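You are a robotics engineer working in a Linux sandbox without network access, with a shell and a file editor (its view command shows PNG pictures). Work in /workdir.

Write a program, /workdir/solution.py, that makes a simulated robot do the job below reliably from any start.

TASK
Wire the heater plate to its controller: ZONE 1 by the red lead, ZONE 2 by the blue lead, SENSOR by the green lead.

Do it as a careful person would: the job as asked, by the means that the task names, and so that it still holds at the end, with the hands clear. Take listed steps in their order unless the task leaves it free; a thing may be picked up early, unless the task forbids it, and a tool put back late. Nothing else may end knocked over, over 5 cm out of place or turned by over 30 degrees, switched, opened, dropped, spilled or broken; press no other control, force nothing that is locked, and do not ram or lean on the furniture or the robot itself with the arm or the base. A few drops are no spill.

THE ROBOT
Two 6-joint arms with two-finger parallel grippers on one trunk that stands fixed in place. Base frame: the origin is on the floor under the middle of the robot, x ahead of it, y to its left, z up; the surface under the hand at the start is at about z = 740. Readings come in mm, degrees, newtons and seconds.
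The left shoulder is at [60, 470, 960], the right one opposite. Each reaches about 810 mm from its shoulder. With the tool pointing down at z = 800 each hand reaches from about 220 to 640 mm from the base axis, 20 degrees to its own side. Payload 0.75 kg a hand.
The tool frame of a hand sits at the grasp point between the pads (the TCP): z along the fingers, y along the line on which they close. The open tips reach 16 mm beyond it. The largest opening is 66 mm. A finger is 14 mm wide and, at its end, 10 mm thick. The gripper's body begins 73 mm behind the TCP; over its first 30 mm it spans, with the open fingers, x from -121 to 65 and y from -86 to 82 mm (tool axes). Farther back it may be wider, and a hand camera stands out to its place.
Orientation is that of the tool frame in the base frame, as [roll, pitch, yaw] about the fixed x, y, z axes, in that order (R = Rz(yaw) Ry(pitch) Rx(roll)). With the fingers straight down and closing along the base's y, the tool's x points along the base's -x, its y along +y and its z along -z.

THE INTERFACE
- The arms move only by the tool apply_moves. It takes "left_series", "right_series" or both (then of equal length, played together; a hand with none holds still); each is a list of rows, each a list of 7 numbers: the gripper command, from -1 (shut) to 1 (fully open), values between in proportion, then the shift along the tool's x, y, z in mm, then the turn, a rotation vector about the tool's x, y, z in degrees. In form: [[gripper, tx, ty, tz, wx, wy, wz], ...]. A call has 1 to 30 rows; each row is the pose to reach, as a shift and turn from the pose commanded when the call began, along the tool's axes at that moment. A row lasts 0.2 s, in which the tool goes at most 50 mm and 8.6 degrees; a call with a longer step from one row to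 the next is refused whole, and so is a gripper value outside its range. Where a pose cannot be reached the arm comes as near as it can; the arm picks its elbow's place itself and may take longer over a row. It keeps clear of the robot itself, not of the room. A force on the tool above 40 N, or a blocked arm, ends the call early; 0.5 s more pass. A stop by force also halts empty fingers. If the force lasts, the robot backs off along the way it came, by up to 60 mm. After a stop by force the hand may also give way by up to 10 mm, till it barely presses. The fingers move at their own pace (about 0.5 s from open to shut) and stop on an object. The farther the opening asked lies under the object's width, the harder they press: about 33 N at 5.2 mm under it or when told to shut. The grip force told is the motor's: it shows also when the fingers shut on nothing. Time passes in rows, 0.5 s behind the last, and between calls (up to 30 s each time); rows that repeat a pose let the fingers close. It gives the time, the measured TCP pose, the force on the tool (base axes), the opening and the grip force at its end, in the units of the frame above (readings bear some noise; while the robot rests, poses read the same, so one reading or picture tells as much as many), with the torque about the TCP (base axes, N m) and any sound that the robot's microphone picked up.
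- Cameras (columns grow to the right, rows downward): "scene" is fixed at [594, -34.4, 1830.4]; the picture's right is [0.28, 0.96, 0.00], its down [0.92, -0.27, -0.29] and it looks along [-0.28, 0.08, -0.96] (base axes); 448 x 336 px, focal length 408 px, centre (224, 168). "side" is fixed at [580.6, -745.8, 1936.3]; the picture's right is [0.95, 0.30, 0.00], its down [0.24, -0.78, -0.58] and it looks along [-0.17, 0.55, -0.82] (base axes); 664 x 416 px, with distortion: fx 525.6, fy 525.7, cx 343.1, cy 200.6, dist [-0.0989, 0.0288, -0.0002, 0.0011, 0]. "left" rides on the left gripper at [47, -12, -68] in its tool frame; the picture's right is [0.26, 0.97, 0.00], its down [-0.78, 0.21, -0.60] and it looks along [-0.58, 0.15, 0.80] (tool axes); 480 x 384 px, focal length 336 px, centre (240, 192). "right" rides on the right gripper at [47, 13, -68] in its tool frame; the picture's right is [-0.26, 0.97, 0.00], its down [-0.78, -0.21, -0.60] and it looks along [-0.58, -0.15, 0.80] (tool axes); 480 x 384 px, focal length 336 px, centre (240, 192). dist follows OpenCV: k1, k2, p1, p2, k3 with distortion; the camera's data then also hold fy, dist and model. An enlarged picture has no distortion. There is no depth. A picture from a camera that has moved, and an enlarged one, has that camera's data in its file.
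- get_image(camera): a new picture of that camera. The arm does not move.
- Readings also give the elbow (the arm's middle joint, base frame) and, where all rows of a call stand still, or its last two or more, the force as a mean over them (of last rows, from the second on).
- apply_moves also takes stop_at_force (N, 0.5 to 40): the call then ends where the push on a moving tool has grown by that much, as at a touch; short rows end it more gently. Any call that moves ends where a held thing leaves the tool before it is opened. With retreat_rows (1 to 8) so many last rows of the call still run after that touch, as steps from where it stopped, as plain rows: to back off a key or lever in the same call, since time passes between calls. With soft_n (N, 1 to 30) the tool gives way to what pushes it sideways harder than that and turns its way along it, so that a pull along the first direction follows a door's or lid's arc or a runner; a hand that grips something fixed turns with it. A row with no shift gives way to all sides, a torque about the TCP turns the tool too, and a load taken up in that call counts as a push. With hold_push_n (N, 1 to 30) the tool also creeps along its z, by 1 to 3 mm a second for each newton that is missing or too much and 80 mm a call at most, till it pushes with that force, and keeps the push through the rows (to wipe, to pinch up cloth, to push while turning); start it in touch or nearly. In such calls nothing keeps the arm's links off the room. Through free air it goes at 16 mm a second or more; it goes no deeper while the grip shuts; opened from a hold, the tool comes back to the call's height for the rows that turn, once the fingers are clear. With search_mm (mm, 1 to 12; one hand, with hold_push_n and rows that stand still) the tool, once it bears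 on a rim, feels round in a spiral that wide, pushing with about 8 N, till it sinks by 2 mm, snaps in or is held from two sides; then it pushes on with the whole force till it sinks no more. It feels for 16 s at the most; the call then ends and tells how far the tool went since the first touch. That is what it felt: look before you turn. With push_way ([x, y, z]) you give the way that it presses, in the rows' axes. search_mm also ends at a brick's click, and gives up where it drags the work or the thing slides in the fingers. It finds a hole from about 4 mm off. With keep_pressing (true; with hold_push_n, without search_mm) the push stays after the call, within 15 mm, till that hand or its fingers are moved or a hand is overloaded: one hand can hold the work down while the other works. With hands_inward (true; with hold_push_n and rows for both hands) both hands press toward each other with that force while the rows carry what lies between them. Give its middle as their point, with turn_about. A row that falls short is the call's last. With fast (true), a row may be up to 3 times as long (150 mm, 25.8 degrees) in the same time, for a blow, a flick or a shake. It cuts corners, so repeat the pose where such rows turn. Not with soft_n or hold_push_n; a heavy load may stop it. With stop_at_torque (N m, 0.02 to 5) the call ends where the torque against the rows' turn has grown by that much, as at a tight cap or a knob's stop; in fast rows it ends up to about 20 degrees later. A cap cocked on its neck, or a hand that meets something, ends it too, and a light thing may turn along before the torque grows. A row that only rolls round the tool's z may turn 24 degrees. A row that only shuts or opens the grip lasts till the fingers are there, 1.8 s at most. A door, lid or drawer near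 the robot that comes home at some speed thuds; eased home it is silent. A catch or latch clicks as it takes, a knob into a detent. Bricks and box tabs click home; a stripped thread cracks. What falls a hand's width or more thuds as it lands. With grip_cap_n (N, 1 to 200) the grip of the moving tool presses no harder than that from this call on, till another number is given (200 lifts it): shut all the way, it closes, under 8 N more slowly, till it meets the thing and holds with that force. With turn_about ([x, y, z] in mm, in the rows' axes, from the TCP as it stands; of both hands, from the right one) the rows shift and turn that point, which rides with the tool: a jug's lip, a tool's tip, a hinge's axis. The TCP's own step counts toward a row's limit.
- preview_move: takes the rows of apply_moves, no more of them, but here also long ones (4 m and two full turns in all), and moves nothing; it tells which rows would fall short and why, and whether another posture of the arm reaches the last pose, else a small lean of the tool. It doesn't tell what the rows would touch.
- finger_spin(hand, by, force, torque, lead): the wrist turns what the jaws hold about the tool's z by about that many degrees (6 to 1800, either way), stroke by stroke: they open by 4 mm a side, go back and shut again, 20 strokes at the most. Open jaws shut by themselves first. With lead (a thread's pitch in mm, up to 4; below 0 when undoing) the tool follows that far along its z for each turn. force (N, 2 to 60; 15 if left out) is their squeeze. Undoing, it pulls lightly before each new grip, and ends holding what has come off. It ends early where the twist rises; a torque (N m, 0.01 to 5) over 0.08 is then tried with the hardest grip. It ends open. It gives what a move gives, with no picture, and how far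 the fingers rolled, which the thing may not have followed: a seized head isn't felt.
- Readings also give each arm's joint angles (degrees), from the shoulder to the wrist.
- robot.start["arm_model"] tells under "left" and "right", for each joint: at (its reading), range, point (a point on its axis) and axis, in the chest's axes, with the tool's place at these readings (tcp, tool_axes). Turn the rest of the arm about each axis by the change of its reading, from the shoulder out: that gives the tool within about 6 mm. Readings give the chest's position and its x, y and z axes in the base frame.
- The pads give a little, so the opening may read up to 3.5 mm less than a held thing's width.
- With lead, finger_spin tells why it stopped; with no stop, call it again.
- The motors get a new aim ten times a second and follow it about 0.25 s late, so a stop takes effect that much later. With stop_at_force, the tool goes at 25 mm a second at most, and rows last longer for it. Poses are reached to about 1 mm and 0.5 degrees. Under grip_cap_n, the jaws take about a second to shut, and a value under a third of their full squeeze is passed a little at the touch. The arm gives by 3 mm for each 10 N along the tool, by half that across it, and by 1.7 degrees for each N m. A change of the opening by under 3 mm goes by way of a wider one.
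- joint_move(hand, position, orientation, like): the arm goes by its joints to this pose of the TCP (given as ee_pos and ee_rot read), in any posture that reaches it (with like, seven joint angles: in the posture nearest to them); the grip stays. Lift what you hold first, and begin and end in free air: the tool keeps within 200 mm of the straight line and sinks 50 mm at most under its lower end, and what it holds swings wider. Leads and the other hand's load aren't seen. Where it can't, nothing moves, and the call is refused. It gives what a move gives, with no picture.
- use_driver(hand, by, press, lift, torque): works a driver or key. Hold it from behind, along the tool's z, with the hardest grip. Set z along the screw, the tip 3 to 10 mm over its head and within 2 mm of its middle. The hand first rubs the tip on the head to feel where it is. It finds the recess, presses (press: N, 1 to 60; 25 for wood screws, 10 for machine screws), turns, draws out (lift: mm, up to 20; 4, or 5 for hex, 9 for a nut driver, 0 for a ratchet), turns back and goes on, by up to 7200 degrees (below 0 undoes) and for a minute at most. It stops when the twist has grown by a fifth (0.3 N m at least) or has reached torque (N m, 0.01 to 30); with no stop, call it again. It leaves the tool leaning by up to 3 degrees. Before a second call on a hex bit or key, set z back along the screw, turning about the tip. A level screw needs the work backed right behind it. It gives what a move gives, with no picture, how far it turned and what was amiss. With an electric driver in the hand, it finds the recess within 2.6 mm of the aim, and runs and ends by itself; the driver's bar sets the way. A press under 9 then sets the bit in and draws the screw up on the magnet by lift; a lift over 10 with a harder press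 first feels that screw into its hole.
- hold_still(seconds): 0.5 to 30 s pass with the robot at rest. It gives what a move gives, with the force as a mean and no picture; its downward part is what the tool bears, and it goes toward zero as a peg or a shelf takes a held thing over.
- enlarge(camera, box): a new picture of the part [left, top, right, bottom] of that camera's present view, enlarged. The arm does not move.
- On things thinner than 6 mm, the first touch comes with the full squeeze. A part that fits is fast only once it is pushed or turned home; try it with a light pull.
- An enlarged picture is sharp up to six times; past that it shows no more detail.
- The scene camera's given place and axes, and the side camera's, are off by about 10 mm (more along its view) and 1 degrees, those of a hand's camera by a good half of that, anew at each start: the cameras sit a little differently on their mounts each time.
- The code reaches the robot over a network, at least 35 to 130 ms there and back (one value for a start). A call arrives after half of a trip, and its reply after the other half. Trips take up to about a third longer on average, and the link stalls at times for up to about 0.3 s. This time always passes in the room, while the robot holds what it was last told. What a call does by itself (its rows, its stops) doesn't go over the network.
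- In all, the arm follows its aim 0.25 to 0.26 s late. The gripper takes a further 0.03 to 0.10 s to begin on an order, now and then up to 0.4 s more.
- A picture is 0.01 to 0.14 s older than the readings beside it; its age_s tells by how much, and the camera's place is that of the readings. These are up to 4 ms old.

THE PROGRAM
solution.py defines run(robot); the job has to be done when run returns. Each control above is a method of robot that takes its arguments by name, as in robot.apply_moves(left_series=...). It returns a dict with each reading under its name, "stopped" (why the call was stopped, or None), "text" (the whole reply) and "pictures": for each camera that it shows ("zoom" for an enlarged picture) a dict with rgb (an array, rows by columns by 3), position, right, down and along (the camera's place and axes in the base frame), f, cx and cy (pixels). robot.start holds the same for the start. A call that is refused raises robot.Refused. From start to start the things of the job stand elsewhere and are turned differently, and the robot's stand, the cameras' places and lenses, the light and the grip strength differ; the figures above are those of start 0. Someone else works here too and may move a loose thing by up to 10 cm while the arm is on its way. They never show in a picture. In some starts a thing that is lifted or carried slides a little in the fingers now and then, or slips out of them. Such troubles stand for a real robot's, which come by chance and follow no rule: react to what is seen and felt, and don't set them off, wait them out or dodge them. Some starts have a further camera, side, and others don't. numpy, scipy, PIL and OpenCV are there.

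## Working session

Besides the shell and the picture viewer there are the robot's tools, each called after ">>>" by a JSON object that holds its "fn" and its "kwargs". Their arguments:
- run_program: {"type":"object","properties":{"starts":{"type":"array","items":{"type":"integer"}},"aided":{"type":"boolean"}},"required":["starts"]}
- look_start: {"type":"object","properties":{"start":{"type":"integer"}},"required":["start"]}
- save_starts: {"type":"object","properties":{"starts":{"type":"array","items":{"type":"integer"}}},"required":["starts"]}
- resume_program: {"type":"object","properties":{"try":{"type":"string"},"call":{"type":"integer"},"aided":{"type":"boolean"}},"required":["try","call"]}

Start 0 reads:
time_s: 0.0
left_ee_pos: [374.6, 188.0, 1023.8]
left_ee_rot: [179.5, -0.6, -180.0]
left_wrist_force: [1.3, -0.3, 0.0]
left_ft_torque: [-0.04, -0.02, -0.01]
left_grip_width: 65.8
left_finger_force: 0.1
left_joint angles: [42.1, 13.1, 0.0, 79.6, 0.0, 88.1, 42.0]
left_elbow: [155.5, 385.1, 1237.7]
right_ee_pos: [312.7, -166.6, 1068.0]
right_ee_rot: [-179.5, -0.4, -179.9]
right_wrist_force: [0.3, 0.5, -0.1]
right_ft_torque: [0.02, -0.01, 0.01]
right_grip_width: 65.8
right_finger_force: 0.1
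right_joint angles: [50.3, 7.7, 0.0, 78.9, 0.0, 94.1, 50.1]
right_elbow: [125.9, -396.0, 1245.8]
chest position: [-0.2, -0.5, 960.0]
chest axes: [[1.0, 0.0, 0.0], [0.0, 1.0, 0.0], [0.0, 0.0, 1.0]]
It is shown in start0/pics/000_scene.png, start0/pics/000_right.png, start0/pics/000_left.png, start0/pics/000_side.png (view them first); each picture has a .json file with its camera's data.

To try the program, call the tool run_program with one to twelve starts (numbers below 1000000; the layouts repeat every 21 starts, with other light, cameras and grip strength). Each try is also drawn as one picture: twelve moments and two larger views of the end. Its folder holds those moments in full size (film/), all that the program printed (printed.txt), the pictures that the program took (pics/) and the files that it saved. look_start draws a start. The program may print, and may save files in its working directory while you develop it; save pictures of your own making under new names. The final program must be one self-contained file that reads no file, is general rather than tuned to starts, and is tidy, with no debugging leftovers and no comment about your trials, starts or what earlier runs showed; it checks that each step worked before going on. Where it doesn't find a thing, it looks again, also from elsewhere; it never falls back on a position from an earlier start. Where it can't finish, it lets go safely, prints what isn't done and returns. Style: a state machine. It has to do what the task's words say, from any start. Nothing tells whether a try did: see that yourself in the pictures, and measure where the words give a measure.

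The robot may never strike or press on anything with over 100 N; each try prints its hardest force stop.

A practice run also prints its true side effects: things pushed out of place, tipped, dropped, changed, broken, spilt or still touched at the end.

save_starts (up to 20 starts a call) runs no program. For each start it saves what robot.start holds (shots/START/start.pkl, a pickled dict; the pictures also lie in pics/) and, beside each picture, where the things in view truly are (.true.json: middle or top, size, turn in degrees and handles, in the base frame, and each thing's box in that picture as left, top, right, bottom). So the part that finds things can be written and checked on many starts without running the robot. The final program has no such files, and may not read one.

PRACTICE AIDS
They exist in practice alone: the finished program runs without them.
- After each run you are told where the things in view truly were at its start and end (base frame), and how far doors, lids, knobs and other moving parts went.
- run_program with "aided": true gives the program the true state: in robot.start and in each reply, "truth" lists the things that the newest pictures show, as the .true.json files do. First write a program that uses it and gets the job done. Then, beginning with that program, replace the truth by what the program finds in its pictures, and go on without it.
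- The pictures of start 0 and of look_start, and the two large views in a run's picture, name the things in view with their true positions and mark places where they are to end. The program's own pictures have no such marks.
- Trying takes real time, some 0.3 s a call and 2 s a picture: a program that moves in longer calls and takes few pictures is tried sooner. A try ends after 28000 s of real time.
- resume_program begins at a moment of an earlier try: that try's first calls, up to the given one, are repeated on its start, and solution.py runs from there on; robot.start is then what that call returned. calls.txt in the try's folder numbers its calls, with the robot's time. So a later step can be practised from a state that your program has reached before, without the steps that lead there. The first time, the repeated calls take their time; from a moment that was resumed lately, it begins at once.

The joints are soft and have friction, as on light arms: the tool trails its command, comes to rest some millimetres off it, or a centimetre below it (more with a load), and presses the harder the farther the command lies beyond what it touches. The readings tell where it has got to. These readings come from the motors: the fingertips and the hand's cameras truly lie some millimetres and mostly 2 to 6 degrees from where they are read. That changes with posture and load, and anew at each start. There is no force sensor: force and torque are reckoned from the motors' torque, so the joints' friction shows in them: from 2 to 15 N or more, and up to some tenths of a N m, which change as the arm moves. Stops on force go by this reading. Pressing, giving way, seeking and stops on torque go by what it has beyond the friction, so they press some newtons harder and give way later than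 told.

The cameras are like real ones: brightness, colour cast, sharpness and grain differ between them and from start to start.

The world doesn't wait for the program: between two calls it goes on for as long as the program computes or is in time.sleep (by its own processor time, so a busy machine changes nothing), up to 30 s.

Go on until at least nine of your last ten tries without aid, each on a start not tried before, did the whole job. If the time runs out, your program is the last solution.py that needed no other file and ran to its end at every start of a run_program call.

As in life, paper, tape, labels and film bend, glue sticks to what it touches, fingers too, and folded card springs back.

```bash
cd /workdir; ls -laR . | head -50; cat start0/pics/*.json; nproc; free -g; python3 -c "import numpy, scipy, cv2, PIL; print(numpy.__version__, scipy.__version__, cv2.__version__, PIL.__version__)"; python3 --version
```

```text
.:
total 16
drwxr-xr-x  4 agent agent 4096 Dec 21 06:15 .
drwxr-xr-x 22 root  root  4096 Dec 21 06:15 ..
drwxr-xr-x  2 agent agent 4096 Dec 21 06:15 pics
drwxr-xr-x  3 agent agent 4096 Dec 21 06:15 start0

./pics:
total 8
drwxr-xr-x 2 agent agent 4096 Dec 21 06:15 .
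drwxr-xr-x 4 agent agent 4096 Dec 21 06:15 ..

./start0:
total 12
drwxr-xr-x 3 agent agent 4096 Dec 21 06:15 .
drwxr-xr-x 4 agent agent 4096 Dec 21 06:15 ..
drwxr-xr-x 2 agent agent 4096 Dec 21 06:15 pics

./start0/pics:
total 1032
drwxr-xr-x 2 agent agent   4096 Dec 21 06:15 .
drwxr-xr-x 3 agent agent   4096 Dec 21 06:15 ..
-rw-r--r-- 1 agent agent    191 Jan  1  1970 000_left.json
-rw-r--r-- 1 agent agent 221951 Jan  1  1970 000_left.png
-rw-r--r-- 1 agent agent    197 Jan  1  1970 000_right.json
-rw-r--r-- 1 agent agent 219199 Jan  1  1970 000_right.png
-rw-r--r-- 1 agent agent    195 Jan  1  1970 000_scene.json
-rw-r--r-- 1 agent agent 227969 Jan  1  1970 000_scene.png
-rw-r--r-- 1 agent agent    275 Jan  1  1970 000_side.json
-rw-r--r-- 1 agent agent 353402 Jan  1  1970 000_side.png
{"position": [327.8, 173.9, 1093.3], "right": [-0.2564, 0.9665, 0.0121], "down": [0.7813, 0.2, 0.5913], "along": [0.569, 0.161, -0.8064], "f": 336.1, "cx": 240.0, "cy": 192.0, "age_s": 0.023}{"position": [265.6, -152.3, 1135.2], "right": [0.2557, 0.9667, -0.0122], "down": [0.7809, -0.199, 0.592], "along": [0.5699, -0.1608, -0.8058], "f": 336.1, "cx": 240.0, "cy": 192.0, "age_s": 0.034}{"position": [594.0, -34.4, 1830.4], "right": [0.2778, 0.9606, 0.0], "down": [0.9204, -0.2661, -0.2865], "along": [-0.2753, 0.0796, -0.9581], "f": 408.4, "cx": 224.0, "cy": 168.0, "age_s": 0.066}{"position": [580.6, -745.8, 1936.3], "right": [0.9546, 0.2979, 0.0], "down": [0.2431, -0.7791, -0.5778], "along": [-0.1721, 0.5515, -0.8162], "f": 525.6, "cx": 343.1, "cy": 200.6, "fy": 525.7, "dist": [-0.0989, 0.0288, -0.0002, 0.0011, 0], "model": "radial", "age_s": 0.059}2
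               total        used        free      shared  buff/cache   available
Mem:               3           0           3           0           0           3
Swap:              0           0           0
2.3.5 1.16.1 4.12.0 12.3.0
Python 3.13.15
```

View /workdir/start0/pics/000_scene.png

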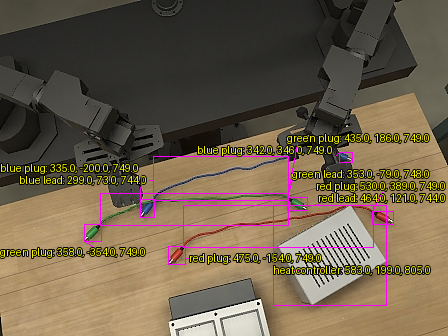

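View /workdir/start0/pics/000_side.png

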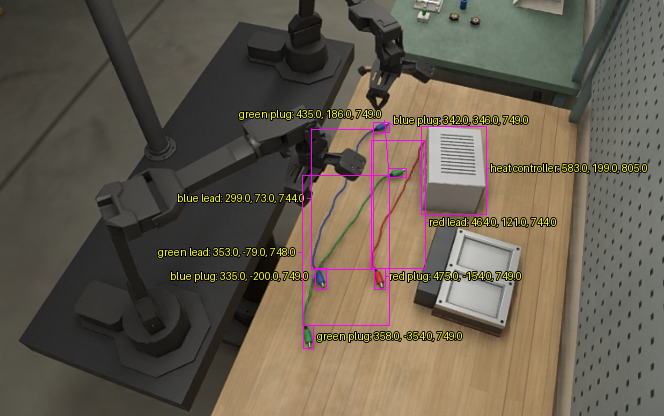

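View /workdir/start0/pics/000_left.png

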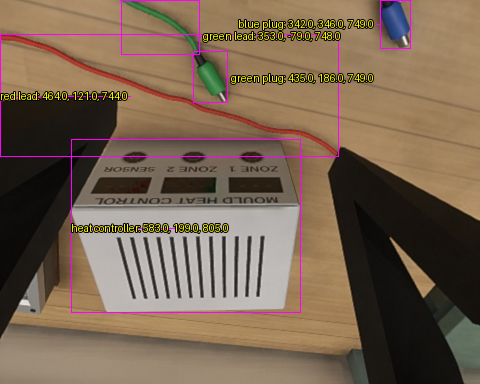

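View /workdir/start0/pics/000_right.png

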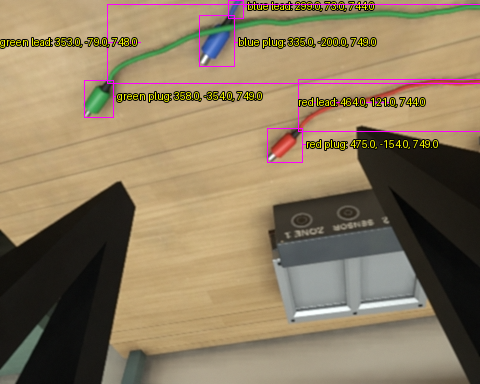

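>>> {"fn": "save_starts", "kwargs": {"starts": [0,1,2,3,4,5,6,7,8,9,10,11,12,13,14,15,16,17,18,19]}}

```text
shots/0: start.pkl, pics/000_scene.true.json, pics/000_right.true.json, pics/000_left.true.json, pics/000_side.true.json
shots/1: start.pkl, pics/000_scene.true.json, pics/000_right.true.json, pics/000_left.true.json, pics/000_side.true.json
shots/2: start.pkl, pics/000_scene.true.json, pics/000_right.true.json, pics/000_left.true.json, pics/000_side.true.json
shots/3: start.pkl, pics/000_scene.true.json, pics/000_right.true.json, pics/000_left.true.json, pics/000_side.true.json
shots/4: start.pkl, pics/000_scene.true.json, pics/000_right.true.json, pics/000_left.true.json, pics/000_side.true.json
shots/5: start.pkl, pics/000_scene.true.json, pics/000_right.true.json, pics/000_left.true.json, pics/000_side.true.json
shots/6: start.pkl, pics/000_scene.true.json, pics/000_right.true.json, pics/000_left.true.json, pics/000_side.true.json
shots/7: start.pkl, pics/000_scene.true.json, pics/000_right.true.json, pics/000_left.true.json, pics/000_side.true.json
shots/8: start.pkl, pics/000_scene.true.json, pics/000_right.true.json, pics/000_left.true.json, pics/000_side.true.json
shots/9: start.pkl, pics/000_scene.true.json, pics/000_right.true.json, pics/000_left.true.json, pics/000_side.true.json
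shots/10: start.pkl, pics/000_scene.true.json, pics/000_right.true.json, pics/000_left.true.json, pics/000_side.true.json
shots/11: start.pkl, pics/000_scene.true.json, pics/000_right.true.json, pics/000_left.true.json, pics/000_side.true.json
shots/12: start.pkl, pics/000_scene.true.json, pics/000_right.true.json, pics/000_left.true.json, pics/000_side.true.json
shots/13: start.pkl, pics/000_scene.true.json, pics/000_right.true.json, pics/000_left.true.json, pics/000_side.true.json
shots/14: start.pkl, pics/000_scene.true.json, pics/000_right.true.json, pics/000_left.true.json, pics/000_side.true.json
shots/15: start.pkl, pics/000_scene.true.json, pics/000_right.true.json, pics/000_left.true.json, pics/000_side.true.json
shots/16: start.pkl, pics/000_scene.true.json, pics/000_right.true.json, pics/000_left.true.json, pics/000_side.true.json
shots/17: start.pkl, pics/000_scene.true.json, pics/000_right.true.json, pics/000_left.true.json, pics/000_side.true.json
shots/18: start.pkl, pics/000_scene.true.json, pics/000_right.true.json, pics/000_left.true.json, pics/000_side.true.json
shots/19: start.pkl, pics/000_scene.true.json, pics/000_right.true.json, pics/000_left.true.json, pics/000_side.true.json
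```

```bash
cd /workdir; ls shots/0 shots/0/pics; cat shots/0/pics/000_scene.true.json; echo; cat shots/0/pics/000_right.true.json; echo; python3 -c "
import pickle
d=pickle.load(open('shots/0/start.pkl','rb'))
for k,v in d.items():
    if k=='pictures':
        for c,p in v.items(): print(c,{a:(b if a!='rgb' else b.shape) for a,b in p.items()})
    else: print(k,repr(v))
"
```

```text
shots/0:
pics
start.pkl

shots/0/pics:
000_left.json
000_left.png
000_left.true.json
000_right.json
000_right.png
000_right.true.json
000_scene.json
000_scene.png
000_scene.true.json
000_side.json
000_side.png
000_side.true.json
{"time_s": 0.0, "things": [{"name": "red lead", "centre": [464.0, 121.0, 744.0], "corners": [[456.0, -129.0, 748.0], [461.0, -133.0, 749.0], [511.0, 370.0, 749.0], [506.0, 367.0, 748.0]], "top_z": 749.0, "box": [183, 205, 373, 247]}, {"name": "red plug", "centre": [530.0, 389.0, 749.0], "size": [19.0, 19.0, 56.0], "yaw": -46.0, "tilt": 90, "foot_top_z": [740.0, 759.0], "box": [372, 211, 393, 224]}, {"name": "red plug", "centre": [475.0, -154.0, 749.0], "size": [19.0, 19.0, 56.0], "yaw": -146.0, "tilt": 90, "foot_top_z": [740.0, 759.0], "box": [168, 246, 185, 264]}, {"name": "blue lead", "centre": [299.0, 73.0, 744.0], "corners": [[320.0, 322.0, 748.0], [313.0, -176.0, 748.0], [318.0, -180.0, 749.0], [325.0, 326.0, 749.0]], "top_z": 749.0, "box": [153, 156, 288, 200]}, {"name": "blue plug", "centre": [342.0, 346.0, 749.0], "size": [19.0, 19.0, 56.0], "yaw": -41.0, "tilt": 90, "foot_top_z": [740.0, 759.0], "box": [339, 152, 352, 162]}, {"name": "blue plug", "centre": [335.0, -200.0, 749.0], "size": [19.0, 19.0, 56.0], "yaw": -141.0, "tilt": 90, "foot_top_z": [740.0, 759.0], "box": [140, 199, 154, 217]}, {"name": "green lead", "centre": [353.0, -79.0, 748.0], "corners":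 [[340.0, -327.0, 748.0], [345.0, -332.0, 749.0], [416.0, 169.0, 749.0], [410.0, 166.0, 748.0]], "top_z": 760.0, "box": [100, 193, 288, 225]}, {"name": "green plug", "centre": [435.0, 186.0, 749.0], "size": [19.0, 19.0, 56.0], "yaw": -48.0, "tilt": 90, "foot_top_z": [740.0, 759.0], "box": [287, 197, 307, 210]}, {"name": "green plug", "centre": [358.0, -354.0, 749.0], "size": [19.0, 19.0, 56.0], "yaw": -148.0, "tilt": 90, "foot_top_z": [740.0, 759.0], "box": [84, 224, 101, 241]}, {"name": "heat controller", "centre": [583.0, 199.0, 805.0], "size": [200.0, 150.0, 130.0], "yaw": -78.0, "tilt": 0, "foot_top_z": [740.0, 870.0], "box": [273, 205, 386, 305]}]}
{"time_s": 0.0, "things": [{"name": "red lead", "centre": [464.0, 121.0, 744.0], "corners": [[456.0, -129.0, 748.0], [461.0, -133.0, 749.0], [511.0, 370.0, 749.0], [506.0, 367.0, 748.0]], "top_z": 749.0, "box": [298, 79, 480, 131]}, {"name": "red plug", "centre": [530.0, 389.0, 749.0], "size": [19.0, 19.0, 56.0], "yaw": -46.0, "tilt": 90, "foot_top_z": [740.0, 759.0]}, {"name": "red plug", "centre": [475.0, -154.0, 749.0], "size": [19.0, 19.0, 56.0], "yaw": -146.0, "tilt": 90, "foot_top_z": [740.0, 759.0], "box": [267, 128, 302, 162]}, {"name": "blue lead", "centre": [299.0, 73.0, 744.0], "corners": [[320.0, 322.0, 748.0], [313.0, -176.0, 748.0], [318.0, -180.0, 749.0], [325.0, 326.0, 749.0]], "top_z": 749.0, "box": [228, 0, 243, 18]}, {"name": "blue plug", "centre": [342.0, 346.0, 749.0], "size": [19.0, 19.0, 56.0], "yaw": -41.0, "tilt": 90, "foot_top_z": [740.0, 759.0]}, {"name": "blue plug", "centre": [335.0, -200.0, 749.0], "size": [19.0, 19.0, 56.0], "yaw": -141.0, "tilt": 90, "foot_top_z": [740.0, 759.0], "box": [199, 15, 234, 66]}, {"name": "green lead", "centre": [353.0, -79.0, 748.0], "corners": [[340.0, -327.0,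 748.0], [345.0, -332.0, 749.0], [416.0, 169.0, 749.0], [410.0, 166.0, 748.0]], "top_z": 760.0, "box": [107, 4, 480, 83]}, {"name": "green plug", "centre": [435.0, 186.0, 749.0], "size": [19.0, 19.0, 56.0], "yaw": -48.0, "tilt": 90, "foot_top_z": [740.0, 759.0]}, {"name": "green plug", "centre": [358.0, -354.0, 749.0], "size": [19.0, 19.0, 56.0], "yaw": -148.0, "tilt": 90, "foot_top_z": [740.0, 759.0], "box": [84, 80, 113, 117]}, {"name": "heat controller", "centre": [583.0, 199.0, 805.0], "size": [200.0, 150.0, 130.0], "yaw": -78.0, "tilt": 0, "foot_top_z": [740.0, 870.0]}]}
stopped None
text 'time_s: 0.0\nleft_ee_pos: [374.6, 188.0, 1023.8]\nleft_ee_rot: [179.5, -0.6, -180.0]\nleft_wrist_force: [1.3, -0.3, 0.0]\nleft_ft_torque: [-0.04, -0.02, -0.01]\nleft_grip_width: 65.8\nleft_finger_force: 0.1\nleft_joint angles: [42.1, 13.1, 0.0, 79.6, 0.0, 88.1, 42.0]\nleft_elbow: [155.5, 385.1, 1237.7]\nright_ee_pos: [312.7, -166.6, 1068.0]\nright_ee_rot: [-179.5, -0.4, -179.9]\nright_wrist_force: [0.3, 0.5, -0.1]\nright_ft_torque: [0.02, -0.01, 0.01]\nright_grip_width: 65.8\nright_finger_force: 0.1\nright_joint angles: [50.3, 7.7, 0.0, 78.9, 0.0, 94.1, 50.1]\nright_elbow: [125.9, -396.0, 1245.8]\nchest position: [-0.2, -0.5, 960.0]\nchest axes: [[1.0, 0.0, 0.0], [0.0, 1.0, 0.0], [0.0, 0.0, 1.0]]'
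time_s 0.0
left_ee_pos [374.6, 188.0, 1023.8]
left_ee_rot [179.5, -0.6, -180.0]
left_wrist_force [1.3, -0.3, 0.0]
left_ft_torque [-0.04, -0.02, -0.01]
left_grip_width 65.8
left_finger_force 0.1
left_joint angles [42.1, 13.1, 0.0, 79.6, 0.0, 88.1, 42.0]
left_elbow [155.5, 385.1, 1237.7]
right_ee_pos [312.7, -166.6, 1068.0]
right_ee_rot [-179.5, -0.4, -179.9]
right_wrist_force [0.3, 0.5, -0.1]
right_ft_torque [0.02, -0.01, 0.01]
right_grip_width 65.8
right_finger_force 0.1
right_joint angles [50.3, 7.7, 0.0, 78.9, 0.0, 94.1, 50.1]
right_elbow [125.9, -396.0, 1245.8]
chest position [-0.2, -0.5, 960.0]
chest axes [[1.0, 0.0, 0.0], [0.0, 1.0, 0.0], [0.0, 0.0, 1.0]]
scene {'position': array([ 594. ,  -34.4, 1830.4]), 'right': array([0.2778, 0.9606, 0.    ]), 'down': array([ 0.9204, -0.2661, -0.2865]), 'along': array([-0.2753,  0.0796, -0.9581]), 'f': 408.4, 'cx': 224.0, 'cy': 168.0, 'age_s': 0.066, 'rgb': (336, 448, 3)}
right {'position': array([ 265.6, -152.3, 1135.2]), 'right': array([ 0.2557,  0.9667, -0.0122]), 'down': array([ 0.7809, -0.199 ,  0.592 ]), 'along': array([ 0.5699, -0.1608, -0.8058]), 'f': 336.1, 'cx': 240.0, 'cy': 192.0, 'age_s': 0.034, 'rgb': (384, 480, 3)}
left {'position': array([ 327.8,  173.9, 1093.3]), 'right': array([-0.2564,  0.9665,  0.0121]), 'down': array([0.7813, 0.2   , 0.5913]), 'along': array([ 0.569 ,  0.161 , -0.8064]), 'f': 336.1, 'cx': 240.0, 'cy': 192.0, 'age_s': 0.023, 'rgb': (384, 480, 3)}
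side {'position': array([ 580.6, -745.8, 1936.3]), 'right': array([0.9546, 0.2979, 0.    ]), 'down': array([ 0.2431, -0.7791, -0.5778]), 'along': array([-0.1721,  0.5515, -0.8162]), 'f': 525.6, 'cx': 343.1, 'cy': 200.6, 'fy': 525.7, 'dist': array([-0.0989,  0.0288, -0.0002,  0.0011,  0.    ]), 'model': 'radial', 'age_s': 0.059, 'rgb': (416, 664, 3)}
```

>>> {"fn": "save_starts", "kwargs": {"starts": [20,21,22,23,24,25,26,27,28,29,30,31,32,33,34,35,36,37,38,39]}}

```text
shots/20: start.pkl, pics/000_scene.true.json, pics/000_right.true.json, pics/000_left.true.json, pics/000_side.true.json
shots/21: start.pkl, pics/000_scene.true.json, pics/000_right.true.json, pics/000_left.true.json, pics/000_side.true.json
shots/22: start.pkl, pics/000_scene.true.json, pics/000_right.true.json, pics/000_left.true.json, pics/000_side.true.json
shots/23: start.pkl, pics/000_scene.true.json, pics/000_right.true.json, pics/000_left.true.json, pics/000_side.true.json
shots/24: start.pkl, pics/000_scene.true.json, pics/000_right.true.json, pics/000_left.true.json, pics/000_side.true.json
shots/25: start.pkl, pics/000_scene.true.json, pics/000_right.true.json, pics/000_left.true.json, pics/000_side.true.json
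shots/26: start.pkl, pics/000_scene.true.json, pics/000_right.true.json, pics/000_left.true.json, pics/000_side.true.json
shots/27: start.pkl, pics/000_scene.true.json, pics/000_right.true.json, pics/000_left.true.json, pics/000_side.true.json
shots/28: start.pkl, pics/000_scene.true.json, pics/000_right.true.json, pics/000_left.true.json, pics/000_side.true.json
shots/29: start.pkl, pics/000_scene.true.json, pics/000_right.true.json, pics/000_left.true.json, pics/000_side.true.json
shots/30: start.pkl, pics/000_scene.true.json, pics/000_right.true.json, pics/000_left.true.json, pics/000_side.true.json
shots/31: start.pkl, pics/000_scene.true.json, pics/000_right.true.json, pics/000_left.true.json, pics/000_side.true.json
shots/32: start.pkl, pics/000_scene.true.json, pics/000_right.true.json, pics/000_left.true.json, pics/000_side.true.json
shots/33: start.pkl, pics/000_scene.true.json, pics/000_right.true.json, pics/000_left.true.json, pics/000_side.true.json
shots/34: start.pkl, pics/000_scene.true.json, pics/000_right.true.json, pics/000_left.true.json, pics/000_side.true.json
shots/35: start.pkl, pics/000_scene.true.json, pics/000_right.true.json, pics/000_left.true.json, pics/000_side.true.json
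shots/36: start.pkl, pics/000_scene.true.json, pics/000_right.true.json, pics/000_left.true.json, pics/000_side.true.json
shots/37: start.pkl, pics/000_scene.true.json, pics/000_right.true.json, pics/000_left.true.json, pics/000_side.true.json
shots/38: start.pkl, pics/000_scene.true.json, pics/000_right.true.json, pics/000_left.true.json, pics/000_side.true.json
shots/39: start.pkl, pics/000_scene.true.json, pics/000_right.true.json, pics/000_left.true.json, pics/000_side.true.json
```

```bash
cd /workdir; mkdir -p dev; cat > dev/mont.py <<'EOF'
import pickle, sys, numpy as np
from PIL import Image, ImageDraw
def mont(ims, cols, out, labels=None):
    w=max(i.shape[1] for i in ims); h=max(i.shape[0] for i in ims)
    rows=(len(ims)+cols-1)//cols
    M=Image.new('RGB',(w*cols,h*rows))
    d=ImageDraw.Draw(M)
    for k,i in enumerate(ims):
        M.paste(Image.fromarray(i),((k%cols)*w,(k//cols)*h))
        if labels: d.text(((k%cols)*w+3,(k//cols)*h+3),str(labels[k]),fill=(255,255,0))
    M.save(out)
if __name__=='__main__':
    cam=sys.argv[1]; a=int(sys.argv[2]); b=int(sys.argv[3])
    ims=[];L=[]
    for s in range(a,b):
        d=pickle.load(open(f'shots/{s}/start.pkl','rb'))
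        if cam in d['pictures']:
            ims.append(d['pictures'][cam]['rgb']);L.append(s)
    mont(ims,4,f'dev/m_{cam}_{a}.png',L)
EOF
python3 dev/mont.py scene 0 12; python3 dev/mont.py scene 12 24; python3 dev/mont.py left 0 12;  python3 dev/mont.py right 0 12
python3 - <<'EOF'
import pickle, json, glob
for s in range(40):
    d=pickle.load(open(f'shots/{s}/start.pkl','rb'))
    th={}
    for f in glob.glob(f'shots/{s}/pics/*.true.json'):
        for t in json.load(open(f))['things']:
            th[(t['name'],tuple(t['centre']))]=t
    print(s, list(d['pictures']), d['left_ee_pos'], d['right_ee_pos'], d['chest position'], d['pictures']['scene']['position'], d['pictures']['scene']['f'],d['pictures']['left']['f'])
    for k,t in sorted(th.items()):
        if 'lead' not in t['name'] and s<22: print('    ',t['name'],t['centre'],t.get('size'),t.get('yaw'),t.get('tilt'), t.get('handles',''))
print(d.keys())
EOF
```

```text
0 ['scene', 'right', 'left', 'side'] [374.6, 188.0, 1023.8] [312.7, -166.6, 1068.0] [-0.2, -0.5, 960.0] [ 594.   -34.4 1830.4] 408.4 336.1
     blue plug [335.0, -200.0, 749.0] [19.0, 19.0, 56.0] -141.0 90 
     blue plug [342.0, 346.0, 749.0] [19.0, 19.0, 56.0] -41.0 90 
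     green plug [358.0, -354.0, 749.0] [19.0, 19.0, 56.0] -148.0 90 
     green plug [435.0, 186.0, 749.0] [19.0, 19.0, 56.0] -48.0 90 
     heat controller [583.0, 199.0, 805.0] [200.0, 150.0, 130.0] -78.0 0 
     red plug [475.0, -154.0, 749.0] [19.0, 19.0, 56.0] -146.0 90 
     red plug [530.0, 389.0, 749.0] [19.0, 19.0, 56.0] -46.0 90 
1 ['scene', 'right', 'left', 'side'] [267.8, 110.7, 1067.1] [325.7, -138.0, 1024.3] [-0.7, -0.8, 960.0] [  53.3 -835.8 1082.4] 431.7 336.1
     blue plug [335.0, -232.0, 749.0] [19.0, 19.0, 56.0] -147.0 90 
     blue plug [399.0, 310.0, 749.0] [19.0, 19.0, 56.0] -47.0 90 
     green plug [270.0, 235.0, 749.0] [19.0, 19.0, 56.0] -39.0 90 
     green plug [282.0, -311.0, 749.0] [19.0, 19.0, 56.0] -139.0 90 
     heater plate [701.0, -225.0, 781.0] [230.0, 220.0, 82.0] -103.0 0 
     red plug [507.0, -235.0, 749.0] [19.0, 19.0, 56.0] -149.0 90 
     red plug [591.0, 304.0, 749.0] [19.0, 19.0, 56.0] -49.0 90 
2 ['scene', 'right', 'left', 'side'] [370.5, 192.2, 1024.6] [277.3, -82.4, 1072.0] [-0.7, 0.5, 960.4] [ 145.9  845.9 1206.8] 373.5 336.1
     blue plug [377.0, -223.0, 749.0] [19.0, 19.0, 56.0] -140.0 90 
     blue plug [377.0, 323.0, 749.0] [19.0, 19.0, 56.0] -40.0 90 
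     green plug [285.0, 353.0, 749.0] [19.0, 19.0, 56.0] -40.0 90 
     green plug [290.0, -192.0, 749.0] [19.0, 19.0, 56.0] -139.0 90 
     heat controller [634.0, 228.0, 805.0] [200.0, 150.0, 130.0] -85.0 0 
     heater plate [583.0, -44.0, 781.0] [230.0, 220.0, 82.0] -86.0 0 
     red plug [454.0, 255.0, 749.0] [19.0, 19.0, 56.0] -37.0 90 
     red plug [479.0, -290.0, 749.0] [19.0, 19.0, 56.0] -137.0 90 
3 ['scene', 'right', 'left', 'side'] [301.5, 185.1, 1108.5] [339.9, -95.8, 1024.0] [0.5, -0.3, 959.0] [ 372.  -771.3 1124.5] 379.0 336.1
     blue plug [385.0, -258.0, 749.0] [19.0, 19.0, 56.0] -148.0 90 
     blue plug [458.0, 282.0, 750.0] [19.0, 19.0, 56.0] -48.0 89 
     green plug [262.0, 299.0, 749.0] [19.0, 19.0, 56.0] -34.0 90 
     green plug [319.0, -244.0, 749.0] [19.0, 19.0, 56.0] -134.0 90 
     heat controller [608.0, 263.0, 805.0] [200.0, 150.0, 130.0] -77.0 0 
     heater plate [660.0, -44.0, 781.0] [230.0, 220.0, 82.0] -76.0 0 
     red plug [454.0, 383.0, 749.0] [19.0, 19.0, 56.0] -37.0 90 
     red plug [480.0, -162.0, 749.0] [19.0, 19.0, 56.0] -137.0 90 
4 ['scene', 'right', 'left', 'side'] [315.5, 159.7, 1069.2] [273.2, -99.5, 1061.1] [-0.3, -0.9, 960.4] [ 336.5 -780.5 1176.2] 378.0 336.1
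     blue plug [439.0, 362.0, 749.0] [19.0, 19.0, 56.0] -32.0 90 
     blue plug [513.0, -179.0, 749.0] [19.0, 19.0, 56.0] -132.0 90 
     green plug [299.0, -248.0, 749.0] [19.0, 19.0, 56.0] -140.0 90 
     green plug [299.0, 298.0, 749.0] [19.0, 19.0, 56.0] -40.0 90 
     heat controller [580.0, 190.0, 805.0] [200.0, 150.0, 130.0] -82.0 0 
     red plug [446.0, 285.0, 750.0] [19.0, 19.0, 56.0] -39.0 88 
     red plug [458.0, -260.0, 749.0] [19.0, 19.0, 56.0] -139.0 90 
5 ['scene', 'right', 'left', 'side'] [295.8, 195.6, 1132.5] [283.3, -67.3, 1078.4] [-0.6, 0.5, 959.7] [5.3230e+02 2.0000e+00 2.1841e+03] 461.6 336.1
     blue plug [398.0, -275.0, 749.0] [19.0, 19.0, 56.0] -147.0 90 
     blue plug [466.0, 266.0, 749.0] [19.0, 19.0, 56.0] -47.0 90 
     green plug [279.0, -158.0, 749.0] [19.0, 19.0, 56.0] -144.0 90 
     green plug [317.0, 386.0, 750.0] [19.0, 19.0, 56.0] -44.0 88 
     red plug [287.0, 485.0, 749.0] [19.0, 19.0, 56.0] -28.0 90 
     red plug [404.0, -48.0, 749.0] [19.0, 19.0, 56.0] -128.0 90 
6 ['scene', 'right', 'left', 'side'] [351.0, 273.0, 1054.5] [347.1, -71.2, 1023.0] [0.7, -0.2, 959.9] [ 279.8  832.9 1420.5] 404.2 336.1
     blue plug [376.0, -239.0, 749.0] [19.0, 19.0, 56.0] -147.0 90 
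     blue plug [442.0, 302.0, 750.0] [19.0, 19.0, 56.0] -47.0 90 
     green plug [289.0, -151.0, 749.0] [19.0, 19.0, 56.0] -143.0 90 
     green plug [320.0, 394.0, 749.0] [19.0, 19.0, 56.0] -43.0 90 
     heat controller [607.0, 272.0, 805.0] [200.0, 150.0, 130.0] -114.0 0 
     heater plate [620.0, 0.0, 781.0] [230.0, 220.0, 82.0] -82.0 0 
     red plug [448.0, -104.0, 749.0] [19.0, 19.0, 56.0] -141.0 90 
     red plug [455.0, 442.0, 749.0] [19.0, 19.0, 56.0] -41.0 90 
7 ['scene', 'right', 'left', 'side'] [293.5, 199.7, 1114.9] [329.8, -130.1, 1047.7] [0.1, 0.5, 959.8] [ 248.7  771.4 1512.8] 405.3 336.1
     blue plug [305.0, -116.0, 749.0] [19.0, 19.0, 56.0] -136.0 90 
     blue plug [313.0, 427.0, 749.0] [19.0, 19.0, 56.0] -38.0 90 
     green plug [293.0, 292.0, 749.0] [19.0, 19.0, 56.0] -28.0 90 
     green plug [343.0, -249.0, 749.0] [19.0, 19.0, 56.0] -132.0 90 
     heat controller [616.0, 227.0, 805.0] [200.0, 150.0, 130.0] -112.0 0 
     heater plate [589.0, -48.0, 781.0] [230.0, 220.0, 82.0] -84.0 0 
     red plug [453.0, 314.0, 749.0] [19.0, 19.0, 56.0] -35.0 90 
     red plug [496.0, -230.0, 749.0] [19.0, 19.0, 56.0] -135.0 90 
8 ['scene', 'right', 'left', 'side'] [331.4, 123.6, 1025.6] [405.9, -233.3, 1025.7] [0.2, 0.0, 960.5] [  76.3 -863.1 1198.9] 439.9 336.1
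     blue plug [373.0, 295.0, 749.0] [19.0, 19.0, 56.0] -36.0 90 
     blue plug [402.0, -250.0, 749.0] [19.0, 19.0, 56.0] -136.0 90 
     green plug [313.0, 144.0, 749.0] [19.0, 19.0, 56.0] -27.0 90 
     green plug [413.0, -392.0, 749.0] [19.0, 19.0, 56.0] -129.0 90 
     heat controller [638.0, 97.0, 805.0] [200.0, 150.0, 130.0] -70.0 0 
     heater plate [666.0, -199.0, 781.0] [230.0, 220.0, 82.0] -84.0 0 
     red plug [481.0, -218.0, 749.0] [19.0, 19.0, 56.0] -150.0 90 
     red plug [577.0, 319.0, 749.0] [19.0, 19.0, 56.0] -50.0 90 
9 ['scene', 'right', 'left', 'side'] [348.8, 61.4, 1023.6] [317.5, -157.6, 1092.9] [-0.1, 0.2, 959.2] [  63.9 -870.6 1123.3] 443.8 336.1
     blue plug [377.0, -323.0, 749.0] [19.0, 19.0, 56.0] -140.0 90 
     blue plug [377.0, 223.0, 749.0] [19.0, 19.0, 56.0] -40.0 90 
     green plug [267.0, 245.0, 749.0] [19.0, 19.0, 56.0] -39.0 90 
     green plug [279.0, -300.0, 749.0] [19.0, 19.0, 56.0] -139.0 90 
     heat controller [585.0, 116.0, 805.0] [200.0, 150.0, 130.0] -80.0 0 
     heater plate [578.0, -148.0, 781.0] [230.0, 220.0, 82.0] -92.0 0 
     red plug [452.0, 217.0, 749.0] [19.0, 19.0, 56.0] -31.0 90 
     red plug [533.0, -321.0, 749.0] [19.0, 19.0, 56.0] -131.0 90 
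10 ['scene', 'right', 'left', 'side'] [267.8, 108.3, 1065.9] [326.4, -138.9, 1046.4] [1.0, -0.1, 959.7] [ 497.5   76.3 1866.9] 368.0 336.1
     blue plug [339.0, -166.0, 749.0] [19.0, 19.0, 56.0] -143.0 90 
     blue plug [372.0, 378.0, 749.0] [19.0, 19.0, 56.0] -44.0 90 
     green plug [283.0, 202.0, 749.0] [19.0, 19.0, 56.0] -36.0 90 
     green plug [317.0, -342.0, 749.0] [19.0, 19.0, 56.0] -136.0 90 
     heat controller [607.0, 166.0, 805.0] [200.0, 150.0, 130.0] -87.0 0 
     heater plate [599.0, -77.0, 781.0] [230.0, 220.0, 82.0] -90.0 0 
     red plug [456.0, 185.0, 749.0] [19.0, 19.0, 56.0] -34.0 90 
     red plug [514.0, -358.0, 749.0] [19.0, 19.0, 56.0] -134.0 90 
11 ['scene', 'right', 'left', 'side'] [351.7, 225.4, 1068.8] [339.4, -101.0, 1023.8] [0.2, 0.9, 959.6] [  -1.4  738.1 1356.7] 392.5 336.1
     blue plug [427.0, -223.0, 749.0] [19.0, 19.0, 56.0] -140.0 90 
     blue plug [427.0, 323.0, 750.0] [19.0, 19.0, 56.0] -40.0 90 
     green plug [342.0, -177.0, 749.0] [19.0, 19.0, 56.0] -140.0 90 
     green plug [346.0, 368.0, 749.0] [19.0, 19.0, 56.0] -40.0 90 
     heat controller [626.0, 238.0, 805.0] [200.0, 150.0, 130.0] -83.0 0 
     red plug [446.0, -143.0, 749.0] [19.0, 19.0, 56.0] -142.0 90 
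     red plug [464.0, 403.0, 749.0] [19.0, 19.0, 56.0] -42.0 90 
12 ['scene', 'right', 'left', 'side'] [329.8, 257.2, 1101.4] [350.4, -47.6, 1023.1] [-0.1, -0.4, 960.6] [ 279.2 -672.2 1207.4] 363.2 336.1
     blue plug [475.0, 413.0, 750.0] [19.0, 19.0, 56.0] -32.0 90 
     blue plug [547.0, -127.0, 749.0] [19.0, 19.0, 56.0] -132.0 90 
     green plug [340.0, -178.0, 749.0] [19.0, 19.0, 56.0] -140.0 90 
     green plug [340.0, 368.0, 749.0] [19.0, 19.0, 56.0] -40.0 90 
     heat controller [635.0, 306.0, 805.0] [200.0, 150.0, 130.0] -73.0 0 
     heater plate [730.0, -49.0, 781.0] [230.0, 220.0, 82.0] -100.0 0 
     red plug [495.0, -53.0, 749.0] [19.0, 19.0, 56.0] -144.0 90 
     red plug [530.0, 492.0, 749.0] [19.0, 19.0, 56.0] -44.0 90 
13 ['scene', 'right', 'left', 'side'] [282.7, 214.8, 1144.3] [351.7, -33.8, 1023.9] [0.3, 0.3, 960.1] [ 292.7 -594.3 1451.4] 361.2 336.1
     blue plug [287.0, 458.0, 749.0] [19.0, 19.0, 56.0] -37.0 90 
     blue plug [315.0, -87.0, 749.0] [19.0, 19.0, 56.0] -137.0 90 
     green plug [281.0, -166.0, 749.0] [19.0, 19.0, 56.0] -141.0 90 
     green plug [294.0, 379.0, 750.0] [19.0, 19.0, 56.0] -42.0 88 
     heat controller [615.0, 216.0, 805.0] [200.0, 150.0, 130.0] -87.0 0 
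     heater plate [658.0, -62.0, 781.0] [230.0, 220.0, 82.0] -64.0 0 
     red plug [382.0, -121.0, 749.0] [19.0, 19.0, 56.0] -145.0 90 
     red plug [430.0, 422.0, 749.0] [19.0, 19.0, 56.0] -45.0 90 
14 ['scene', 'right', 'left', 'side'] [294.0, 198.8, 1108.5] [348.5, -64.9, 1024.1] [-0.5, 0.3, 958.9] [ 267.7  841.6 1397. ] 373.6 336.1
     blue plug [377.0, -173.0, 749.0] [19.0, 19.0, 56.0] -140.0 90 
     blue plug [377.0, 373.0, 749.0] [19.0, 19.0, 56.0] -40.0 90 
     green plug [268.0, -171.0, 749.0] [19.0, 19.0, 56.0] -144.0 90 
     green plug [307.0, 373.0, 749.0] [19.0, 19.0, 56.0] -44.0 90 
     heat controller [618.0, 251.0, 805.0] [200.0, 150.0, 130.0] -107.0 0 
     heater plate [701.0, -34.0, 781.0] [230.0, 220.0, 82.0] -109.0 0 
     red plug [337.0, 447.0, 749.0] [19.0, 19.0, 56.0] -29.0 90 
     red plug [442.0, -89.0, 749.0] [19.0, 19.0, 56.0] -129.0 90 
15 ['scene', 'right', 'left', 'side'] [312.2, 168.4, 1051.2] [332.5, -122.0, 1023.2] [-0.8, -0.5, 959.5] [ 374.1  762.5 1414. ] 389.4 336.1
     blue plug [427.0, -273.0, 749.0] [19.0, 19.0, 56.0] -140.0 90 
     blue plug [427.0, 273.0, 749.0] [19.0, 19.0, 56.0] -40.0 90 
     green plug [323.0, 300.0, 749.0] [19.0, 19.0, 56.0] -39.0 90 
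     green plug [333.0, -246.0, 749.0] [19.0, 19.0, 56.0] -139.0 90 
     heat controller [634.0, 177.0, 805.0] [200.0, 150.0, 130.0] -107.0 0 
     heater plate [707.0, -85.0, 781.0] [230.0, 220.0, 82.0] -94.0 0 
     red plug [541.0, -200.0, 749.0] [19.0, 19.0, 56.0] -140.0 90 
     red plug [542.0, 346.0, 749.0] [19.0, 19.0, 56.0] -40.0 90 
16 ['scene', 'right', 'left', 'side'] [279.4, 75.4, 1056.3] [271.9, -228.1, 1145.5] [0.0, 0.3, 959.2] [ 188.3 -947.4 1117.2] 431.4 336.1
     blue plug [481.0, 135.0, 749.0] [19.0, 19.0, 56.0] -37.0 90 
     blue plug [507.0, -411.0, 749.0] [19.0, 19.0, 56.0] -137.0 90 
     green plug [297.0, -321.0, 749.0] [19.0, 19.0, 56.0] -145.0 90 
     green plug [341.0, 222.0, 749.0] [19.0, 19.0, 56.0] -45.0 90 
     heat controller [620.0, 78.0, 805.0] [200.0, 150.0, 130.0] -90.0 0 
     red plug [412.0, 274.0, 749.0] [19.0, 19.0, 56.0] -37.0 90 
     red plug [442.0, -271.0, 749.0] [19.0, 19.0, 56.0] -137.0 90 
17 ['scene', 'right', 'left', 'side'] [314.3, 164.8, 1104.9] [343.8, -78.2, 1024.1] [0.0, 1.1, 960.2] [  63.6 -381.6 2156.2] 461.6 336.1
     blue plug [434.0, 202.0, 749.0] [19.0, 19.0, 56.0] -31.0 90 
     blue plug [523.0, -336.0, 749.0] [19.0, 19.0, 56.0] -131.0 90 
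     green plug [298.0, -198.0, 749.0] [19.0, 19.0, 56.0] -147.0 90 
     green plug [364.0, 343.0, 750.0] [19.0, 19.0, 56.0] -47.0 89 
     heat controller [616.0, 195.0, 805.0] [200.0, 150.0, 130.0] -93.0 0 
     heater plate [603.0, -70.0, 781.0] [230.0, 220.0, 82.0] -90.0 0 
     red plug [346.0, 449.0, 749.0] [19.0, 19.0, 56.0] -30.0 90 
     red plug [439.0, -89.0, 749.0] [19.0, 19.0, 56.0] -130.0 90 
18 ['scene', 'right', 'left', 'side'] [275.3, 93.0, 1082.3] [318.7, -154.0, 1052.3] [0.0, 0.0, 959.5] [ 402.8  710.7 1524.7] 393.1 336.1
     blue plug [432.0, -345.0, 749.0] [19.0, 19.0, 56.0] -141.0 90 
     blue plug [441.0, 200.0, 749.0] [19.0, 19.0, 56.0] -41.0 90 
     green plug [265.0, -286.0, 749.0] [19.0, 19.0, 56.0] -144.0 90 
     green plug [299.0, 259.0, 749.0] [19.0, 19.0, 56.0] -44.0 90 
     heater plate [676.0, -158.0, 781.0] [230.0, 220.0, 82.0] -97.0 0 
     red plug [366.0, -149.0, 749.0] [19.0, 19.0, 56.0] -149.0 90 
     red plug [446.0, 391.0, 749.0] [19.0, 19.0, 56.0] -49.0 90 
19 ['scene', 'right', 'left', 'side'] [415.9, 263.7, 1026.5] [335.4, -114.5, 1024.5] [-0.5, -1.1, 960.4] [  17.   181.3 1744.9] 387.6 336.1
     blue plug [377.0, -223.0, 749.0] [19.0, 19.0, 56.0] -140.0 90 
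     blue plug [377.0, 323.0, 749.0] [19.0, 19.0, 56.0] -40.0 90 
     green plug [259.0, -191.0, 749.0] [19.0, 19.0, 56.0] -141.0 90 
     green plug [272.0, 354.0, 749.0] [19.0, 19.0, 56.0] -41.0 90 
     heat controller [610.0, 244.0, 805.0] [200.0, 150.0, 130.0] -90.0 0 
     heater plate [651.0, -97.0, 781.0] [230.0, 220.0, 82.0] -107.0 0 
     red plug [383.0, 426.0, 749.0] [19.0, 19.0, 56.0] -35.0 90 
     red plug [434.0, -117.0, 749.0] [19.0, 19.0, 56.0] -135.0 90 
20 ['scene', 'right', 'left', 'side'] [267.9, 114.5, 1077.9] [331.1, -128.1, 1025.2] [-0.5, 0.2, 959.4] [ 359.8 -195.3 1783.8] 365.9 336.1
     blue plug [418.0, -298.0, 749.0] [19.0, 19.0, 56.0] -145.0 90 
     blue plug [463.0, 246.0, 749.0] [19.0, 19.0, 56.0] -45.0 90 
     green plug [278.0, -264.0, 749.0] [19.0, 19.0, 56.0] -140.0 90 
     green plug [278.0, 281.0, 749.0] [19.0, 19.0, 56.0] -40.0 90 
     heat controller [608.0, 128.0, 805.0] [200.0, 150.0, 130.0] -92.0 0 
     heater plate [644.0, -136.0, 781.0] [230.0, 220.0, 82.0] -105.0 0 
     red plug [379.0, -196.0, 749.0] [19.0, 19.0, 56.0] -144.0 90 
     red plug [421.0, 348.0, 749.0] [19.0, 19.0, 56.0] -44.0 90 
21 ['scene', 'right', 'left', 'side'] [273.3, 96.1, 1063.3] [314.5, -165.6, 1091.5] [-0.5, 1.1, 960.6] [  19.9 -782.5 1310.4] 461.6 336.1
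     blue plug [335.0, -200.0, 749.0] [19.0, 19.0, 56.0] -141.0 90 
     blue plug [342.0, 346.0, 749.0] [19.0, 19.0, 56.0] -41.0 90 
     green plug [358.0, -354.0, 749.0] [19.0, 19.0, 56.0] -148.0 90 
     green plug [435.0, 186.0, 749.0] [19.0, 19.0, 56.0] -48.0 90 
     heat controller [583.0, 199.0, 805.0] [200.0, 150.0, 130.0] -78.0 0 
     red plug [475.0, -154.0, 749.0] [19.0, 19.0, 56.0] -146.0 90 
     red plug [530.0, 389.0, 749.0] [19.0, 19.0, 56.0] -46.0 90 
22 ['scene', 'right', 'left', 'side'] [325.9, 136.7, 1047.0] [318.4, -155.8, 1024.9] [0.2, 1.1, 959.7] [ 541.6  184.1 1797.3] 359.9 336.1
23 ['scene', 'right', 'left', 'side'] [307.8, 175.0, 1097.2] [271.4, -99.6, 1096.8] [0.4, -0.1, 960.3] [  85.9 -790.1 1121.3] 441.6 336.1
24 ['scene', 'right', 'left', 'side'] [263.4, 121.7, 1080.8] [334.6, -114.5, 1024.1] [0.3, 1.1, 959.7] [ 132.1 -761.3 1075. ] 461.6 336.1
25 ['scene', 'right', 'left', 'side'] [311.8, 168.9, 1046.7] [323.4, -145.5, 1025.9] [-0.1, -0.1, 960.0] [ 349.5 -798.4 1088.4] 403.2 336.1
26 ['scene', 'right', 'left', 'side'] [317.7, 273.0, 1102.3] [282.9, -69.9, 1085.3] [-1.0, 0.6, 958.9] [ 497.8 -114.2 1811.6] 316.6 336.1
27 ['scene', 'right', 'left', 'side'] [331.2, 256.0, 1119.7] [285.5, -60.8, 1088.0] [-0.5, 0.5, 959.8] [ 210.   698.5 1576.1] 411.8 336.1
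28 ['scene', 'right', 'left', 'side'] [313.1, 165.5, 1110.1] [339.1, -100.5, 1023.7] [-0.4, 1.5, 960.3] [ 425.8  736.4 1548.2] 359.6 336.1
29 ['scene', 'right', 'left', 'side'] [281.8, 65.6, 1086.1] [316.8, -159.4, 1076.9] [0.1, -0.8, 959.8] [ 305.9 -931.7 1083.2] 414.2 336.1
30 ['scene', 'right', 'left', 'side'] [342.0, 92.6, 1023.8] [293.2, -200.6, 1118.5] [-0.2, 0.4, 959.5] [ 408.5   68.  1825.9] 445.2 336.1
31 ['scene', 'right', 'left', 'side'] [277.2, 82.1, 1062.6] [301.9, -186.1, 1107.0] [-0.1, -0.2, 960.4] [ 446.3  -93.4 2226.4] 447.6 336.1
32 ['scene', 'right', 'left', 'side'] [259.5, 130.5, 1107.5] [345.6, -73.5, 1023.8] [0.3, 0.2, 959.7] [ 100.7  770.4 1383.5] 390.2 336.1
33 ['scene', 'right', 'left', 'side'] [351.6, 228.1, 1064.6] [286.3, -55.4, 1080.8] [-1.0, 0.7, 959.7] [  74.1  852.2 1391.2] 432.8 336.1
34 ['scene', 'right', 'left', 'side'] [339.0, 246.6, 1082.9] [350.6, -52.8, 1024.3] [-0.3, -0.7, 959.9] [ 510.1 -911.5 1577.7] 461.6 336.1
35 ['scene', 'right', 'left', 'side'] [340.2, 245.1, 1082.3] [348.9, -55.1, 1023.8] [0.7, -0.5, 959.6] [ 292.6  808.5 1448.4] 384.6 336.1
36 ['scene', 'right', 'left', 'side'] [335.5, 110.4, 1024.0] [335.9, -110.8, 1024.4] [0.2, -0.1, 959.2] [ 127.9  835.4 1174.5] 404.1 336.1
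37 ['scene', 'right', 'left', 'side'] [348.5, 61.2, 1024.6] [303.5, -184.2, 1098.4] [-0.2, 0.4, 960.7] [ 128.9 -900.7 1250.4] 414.8 336.1
38 ['scene', 'right', 'left', 'side'] [302.5, 185.2, 1079.8] [339.2, -99.7, 1025.1] [0.8, -0.0, 960.8] [ 524.5 -152.9 1863.6] 315.5 336.1
39 ['scene', 'right', 'left', 'side'] [267.2, 113.4, 1083.3] [324.0, -143.3, 1061.9] [0.3, 0.6, 960.1] [ 358.9  812.1 1377.9] 373.2 336.1
dict_keys(['stopped', 'text', 'time_s', 'left_ee_pos', 'left_ee_rot', 'left_wrist_force', 'left_ft_torque', 'left_grip_width', 'left_finger_force', 'left_joint angles', 'left_elbow', 'right_ee_pos', 'right_ee_rot', 'right_wrist_force', 'right_ft_torque', 'right_grip_width', 'right_finger_force', 'right_joint angles', 'right_elbow', 'chest position', 'chest axes', 'pictures'])
```

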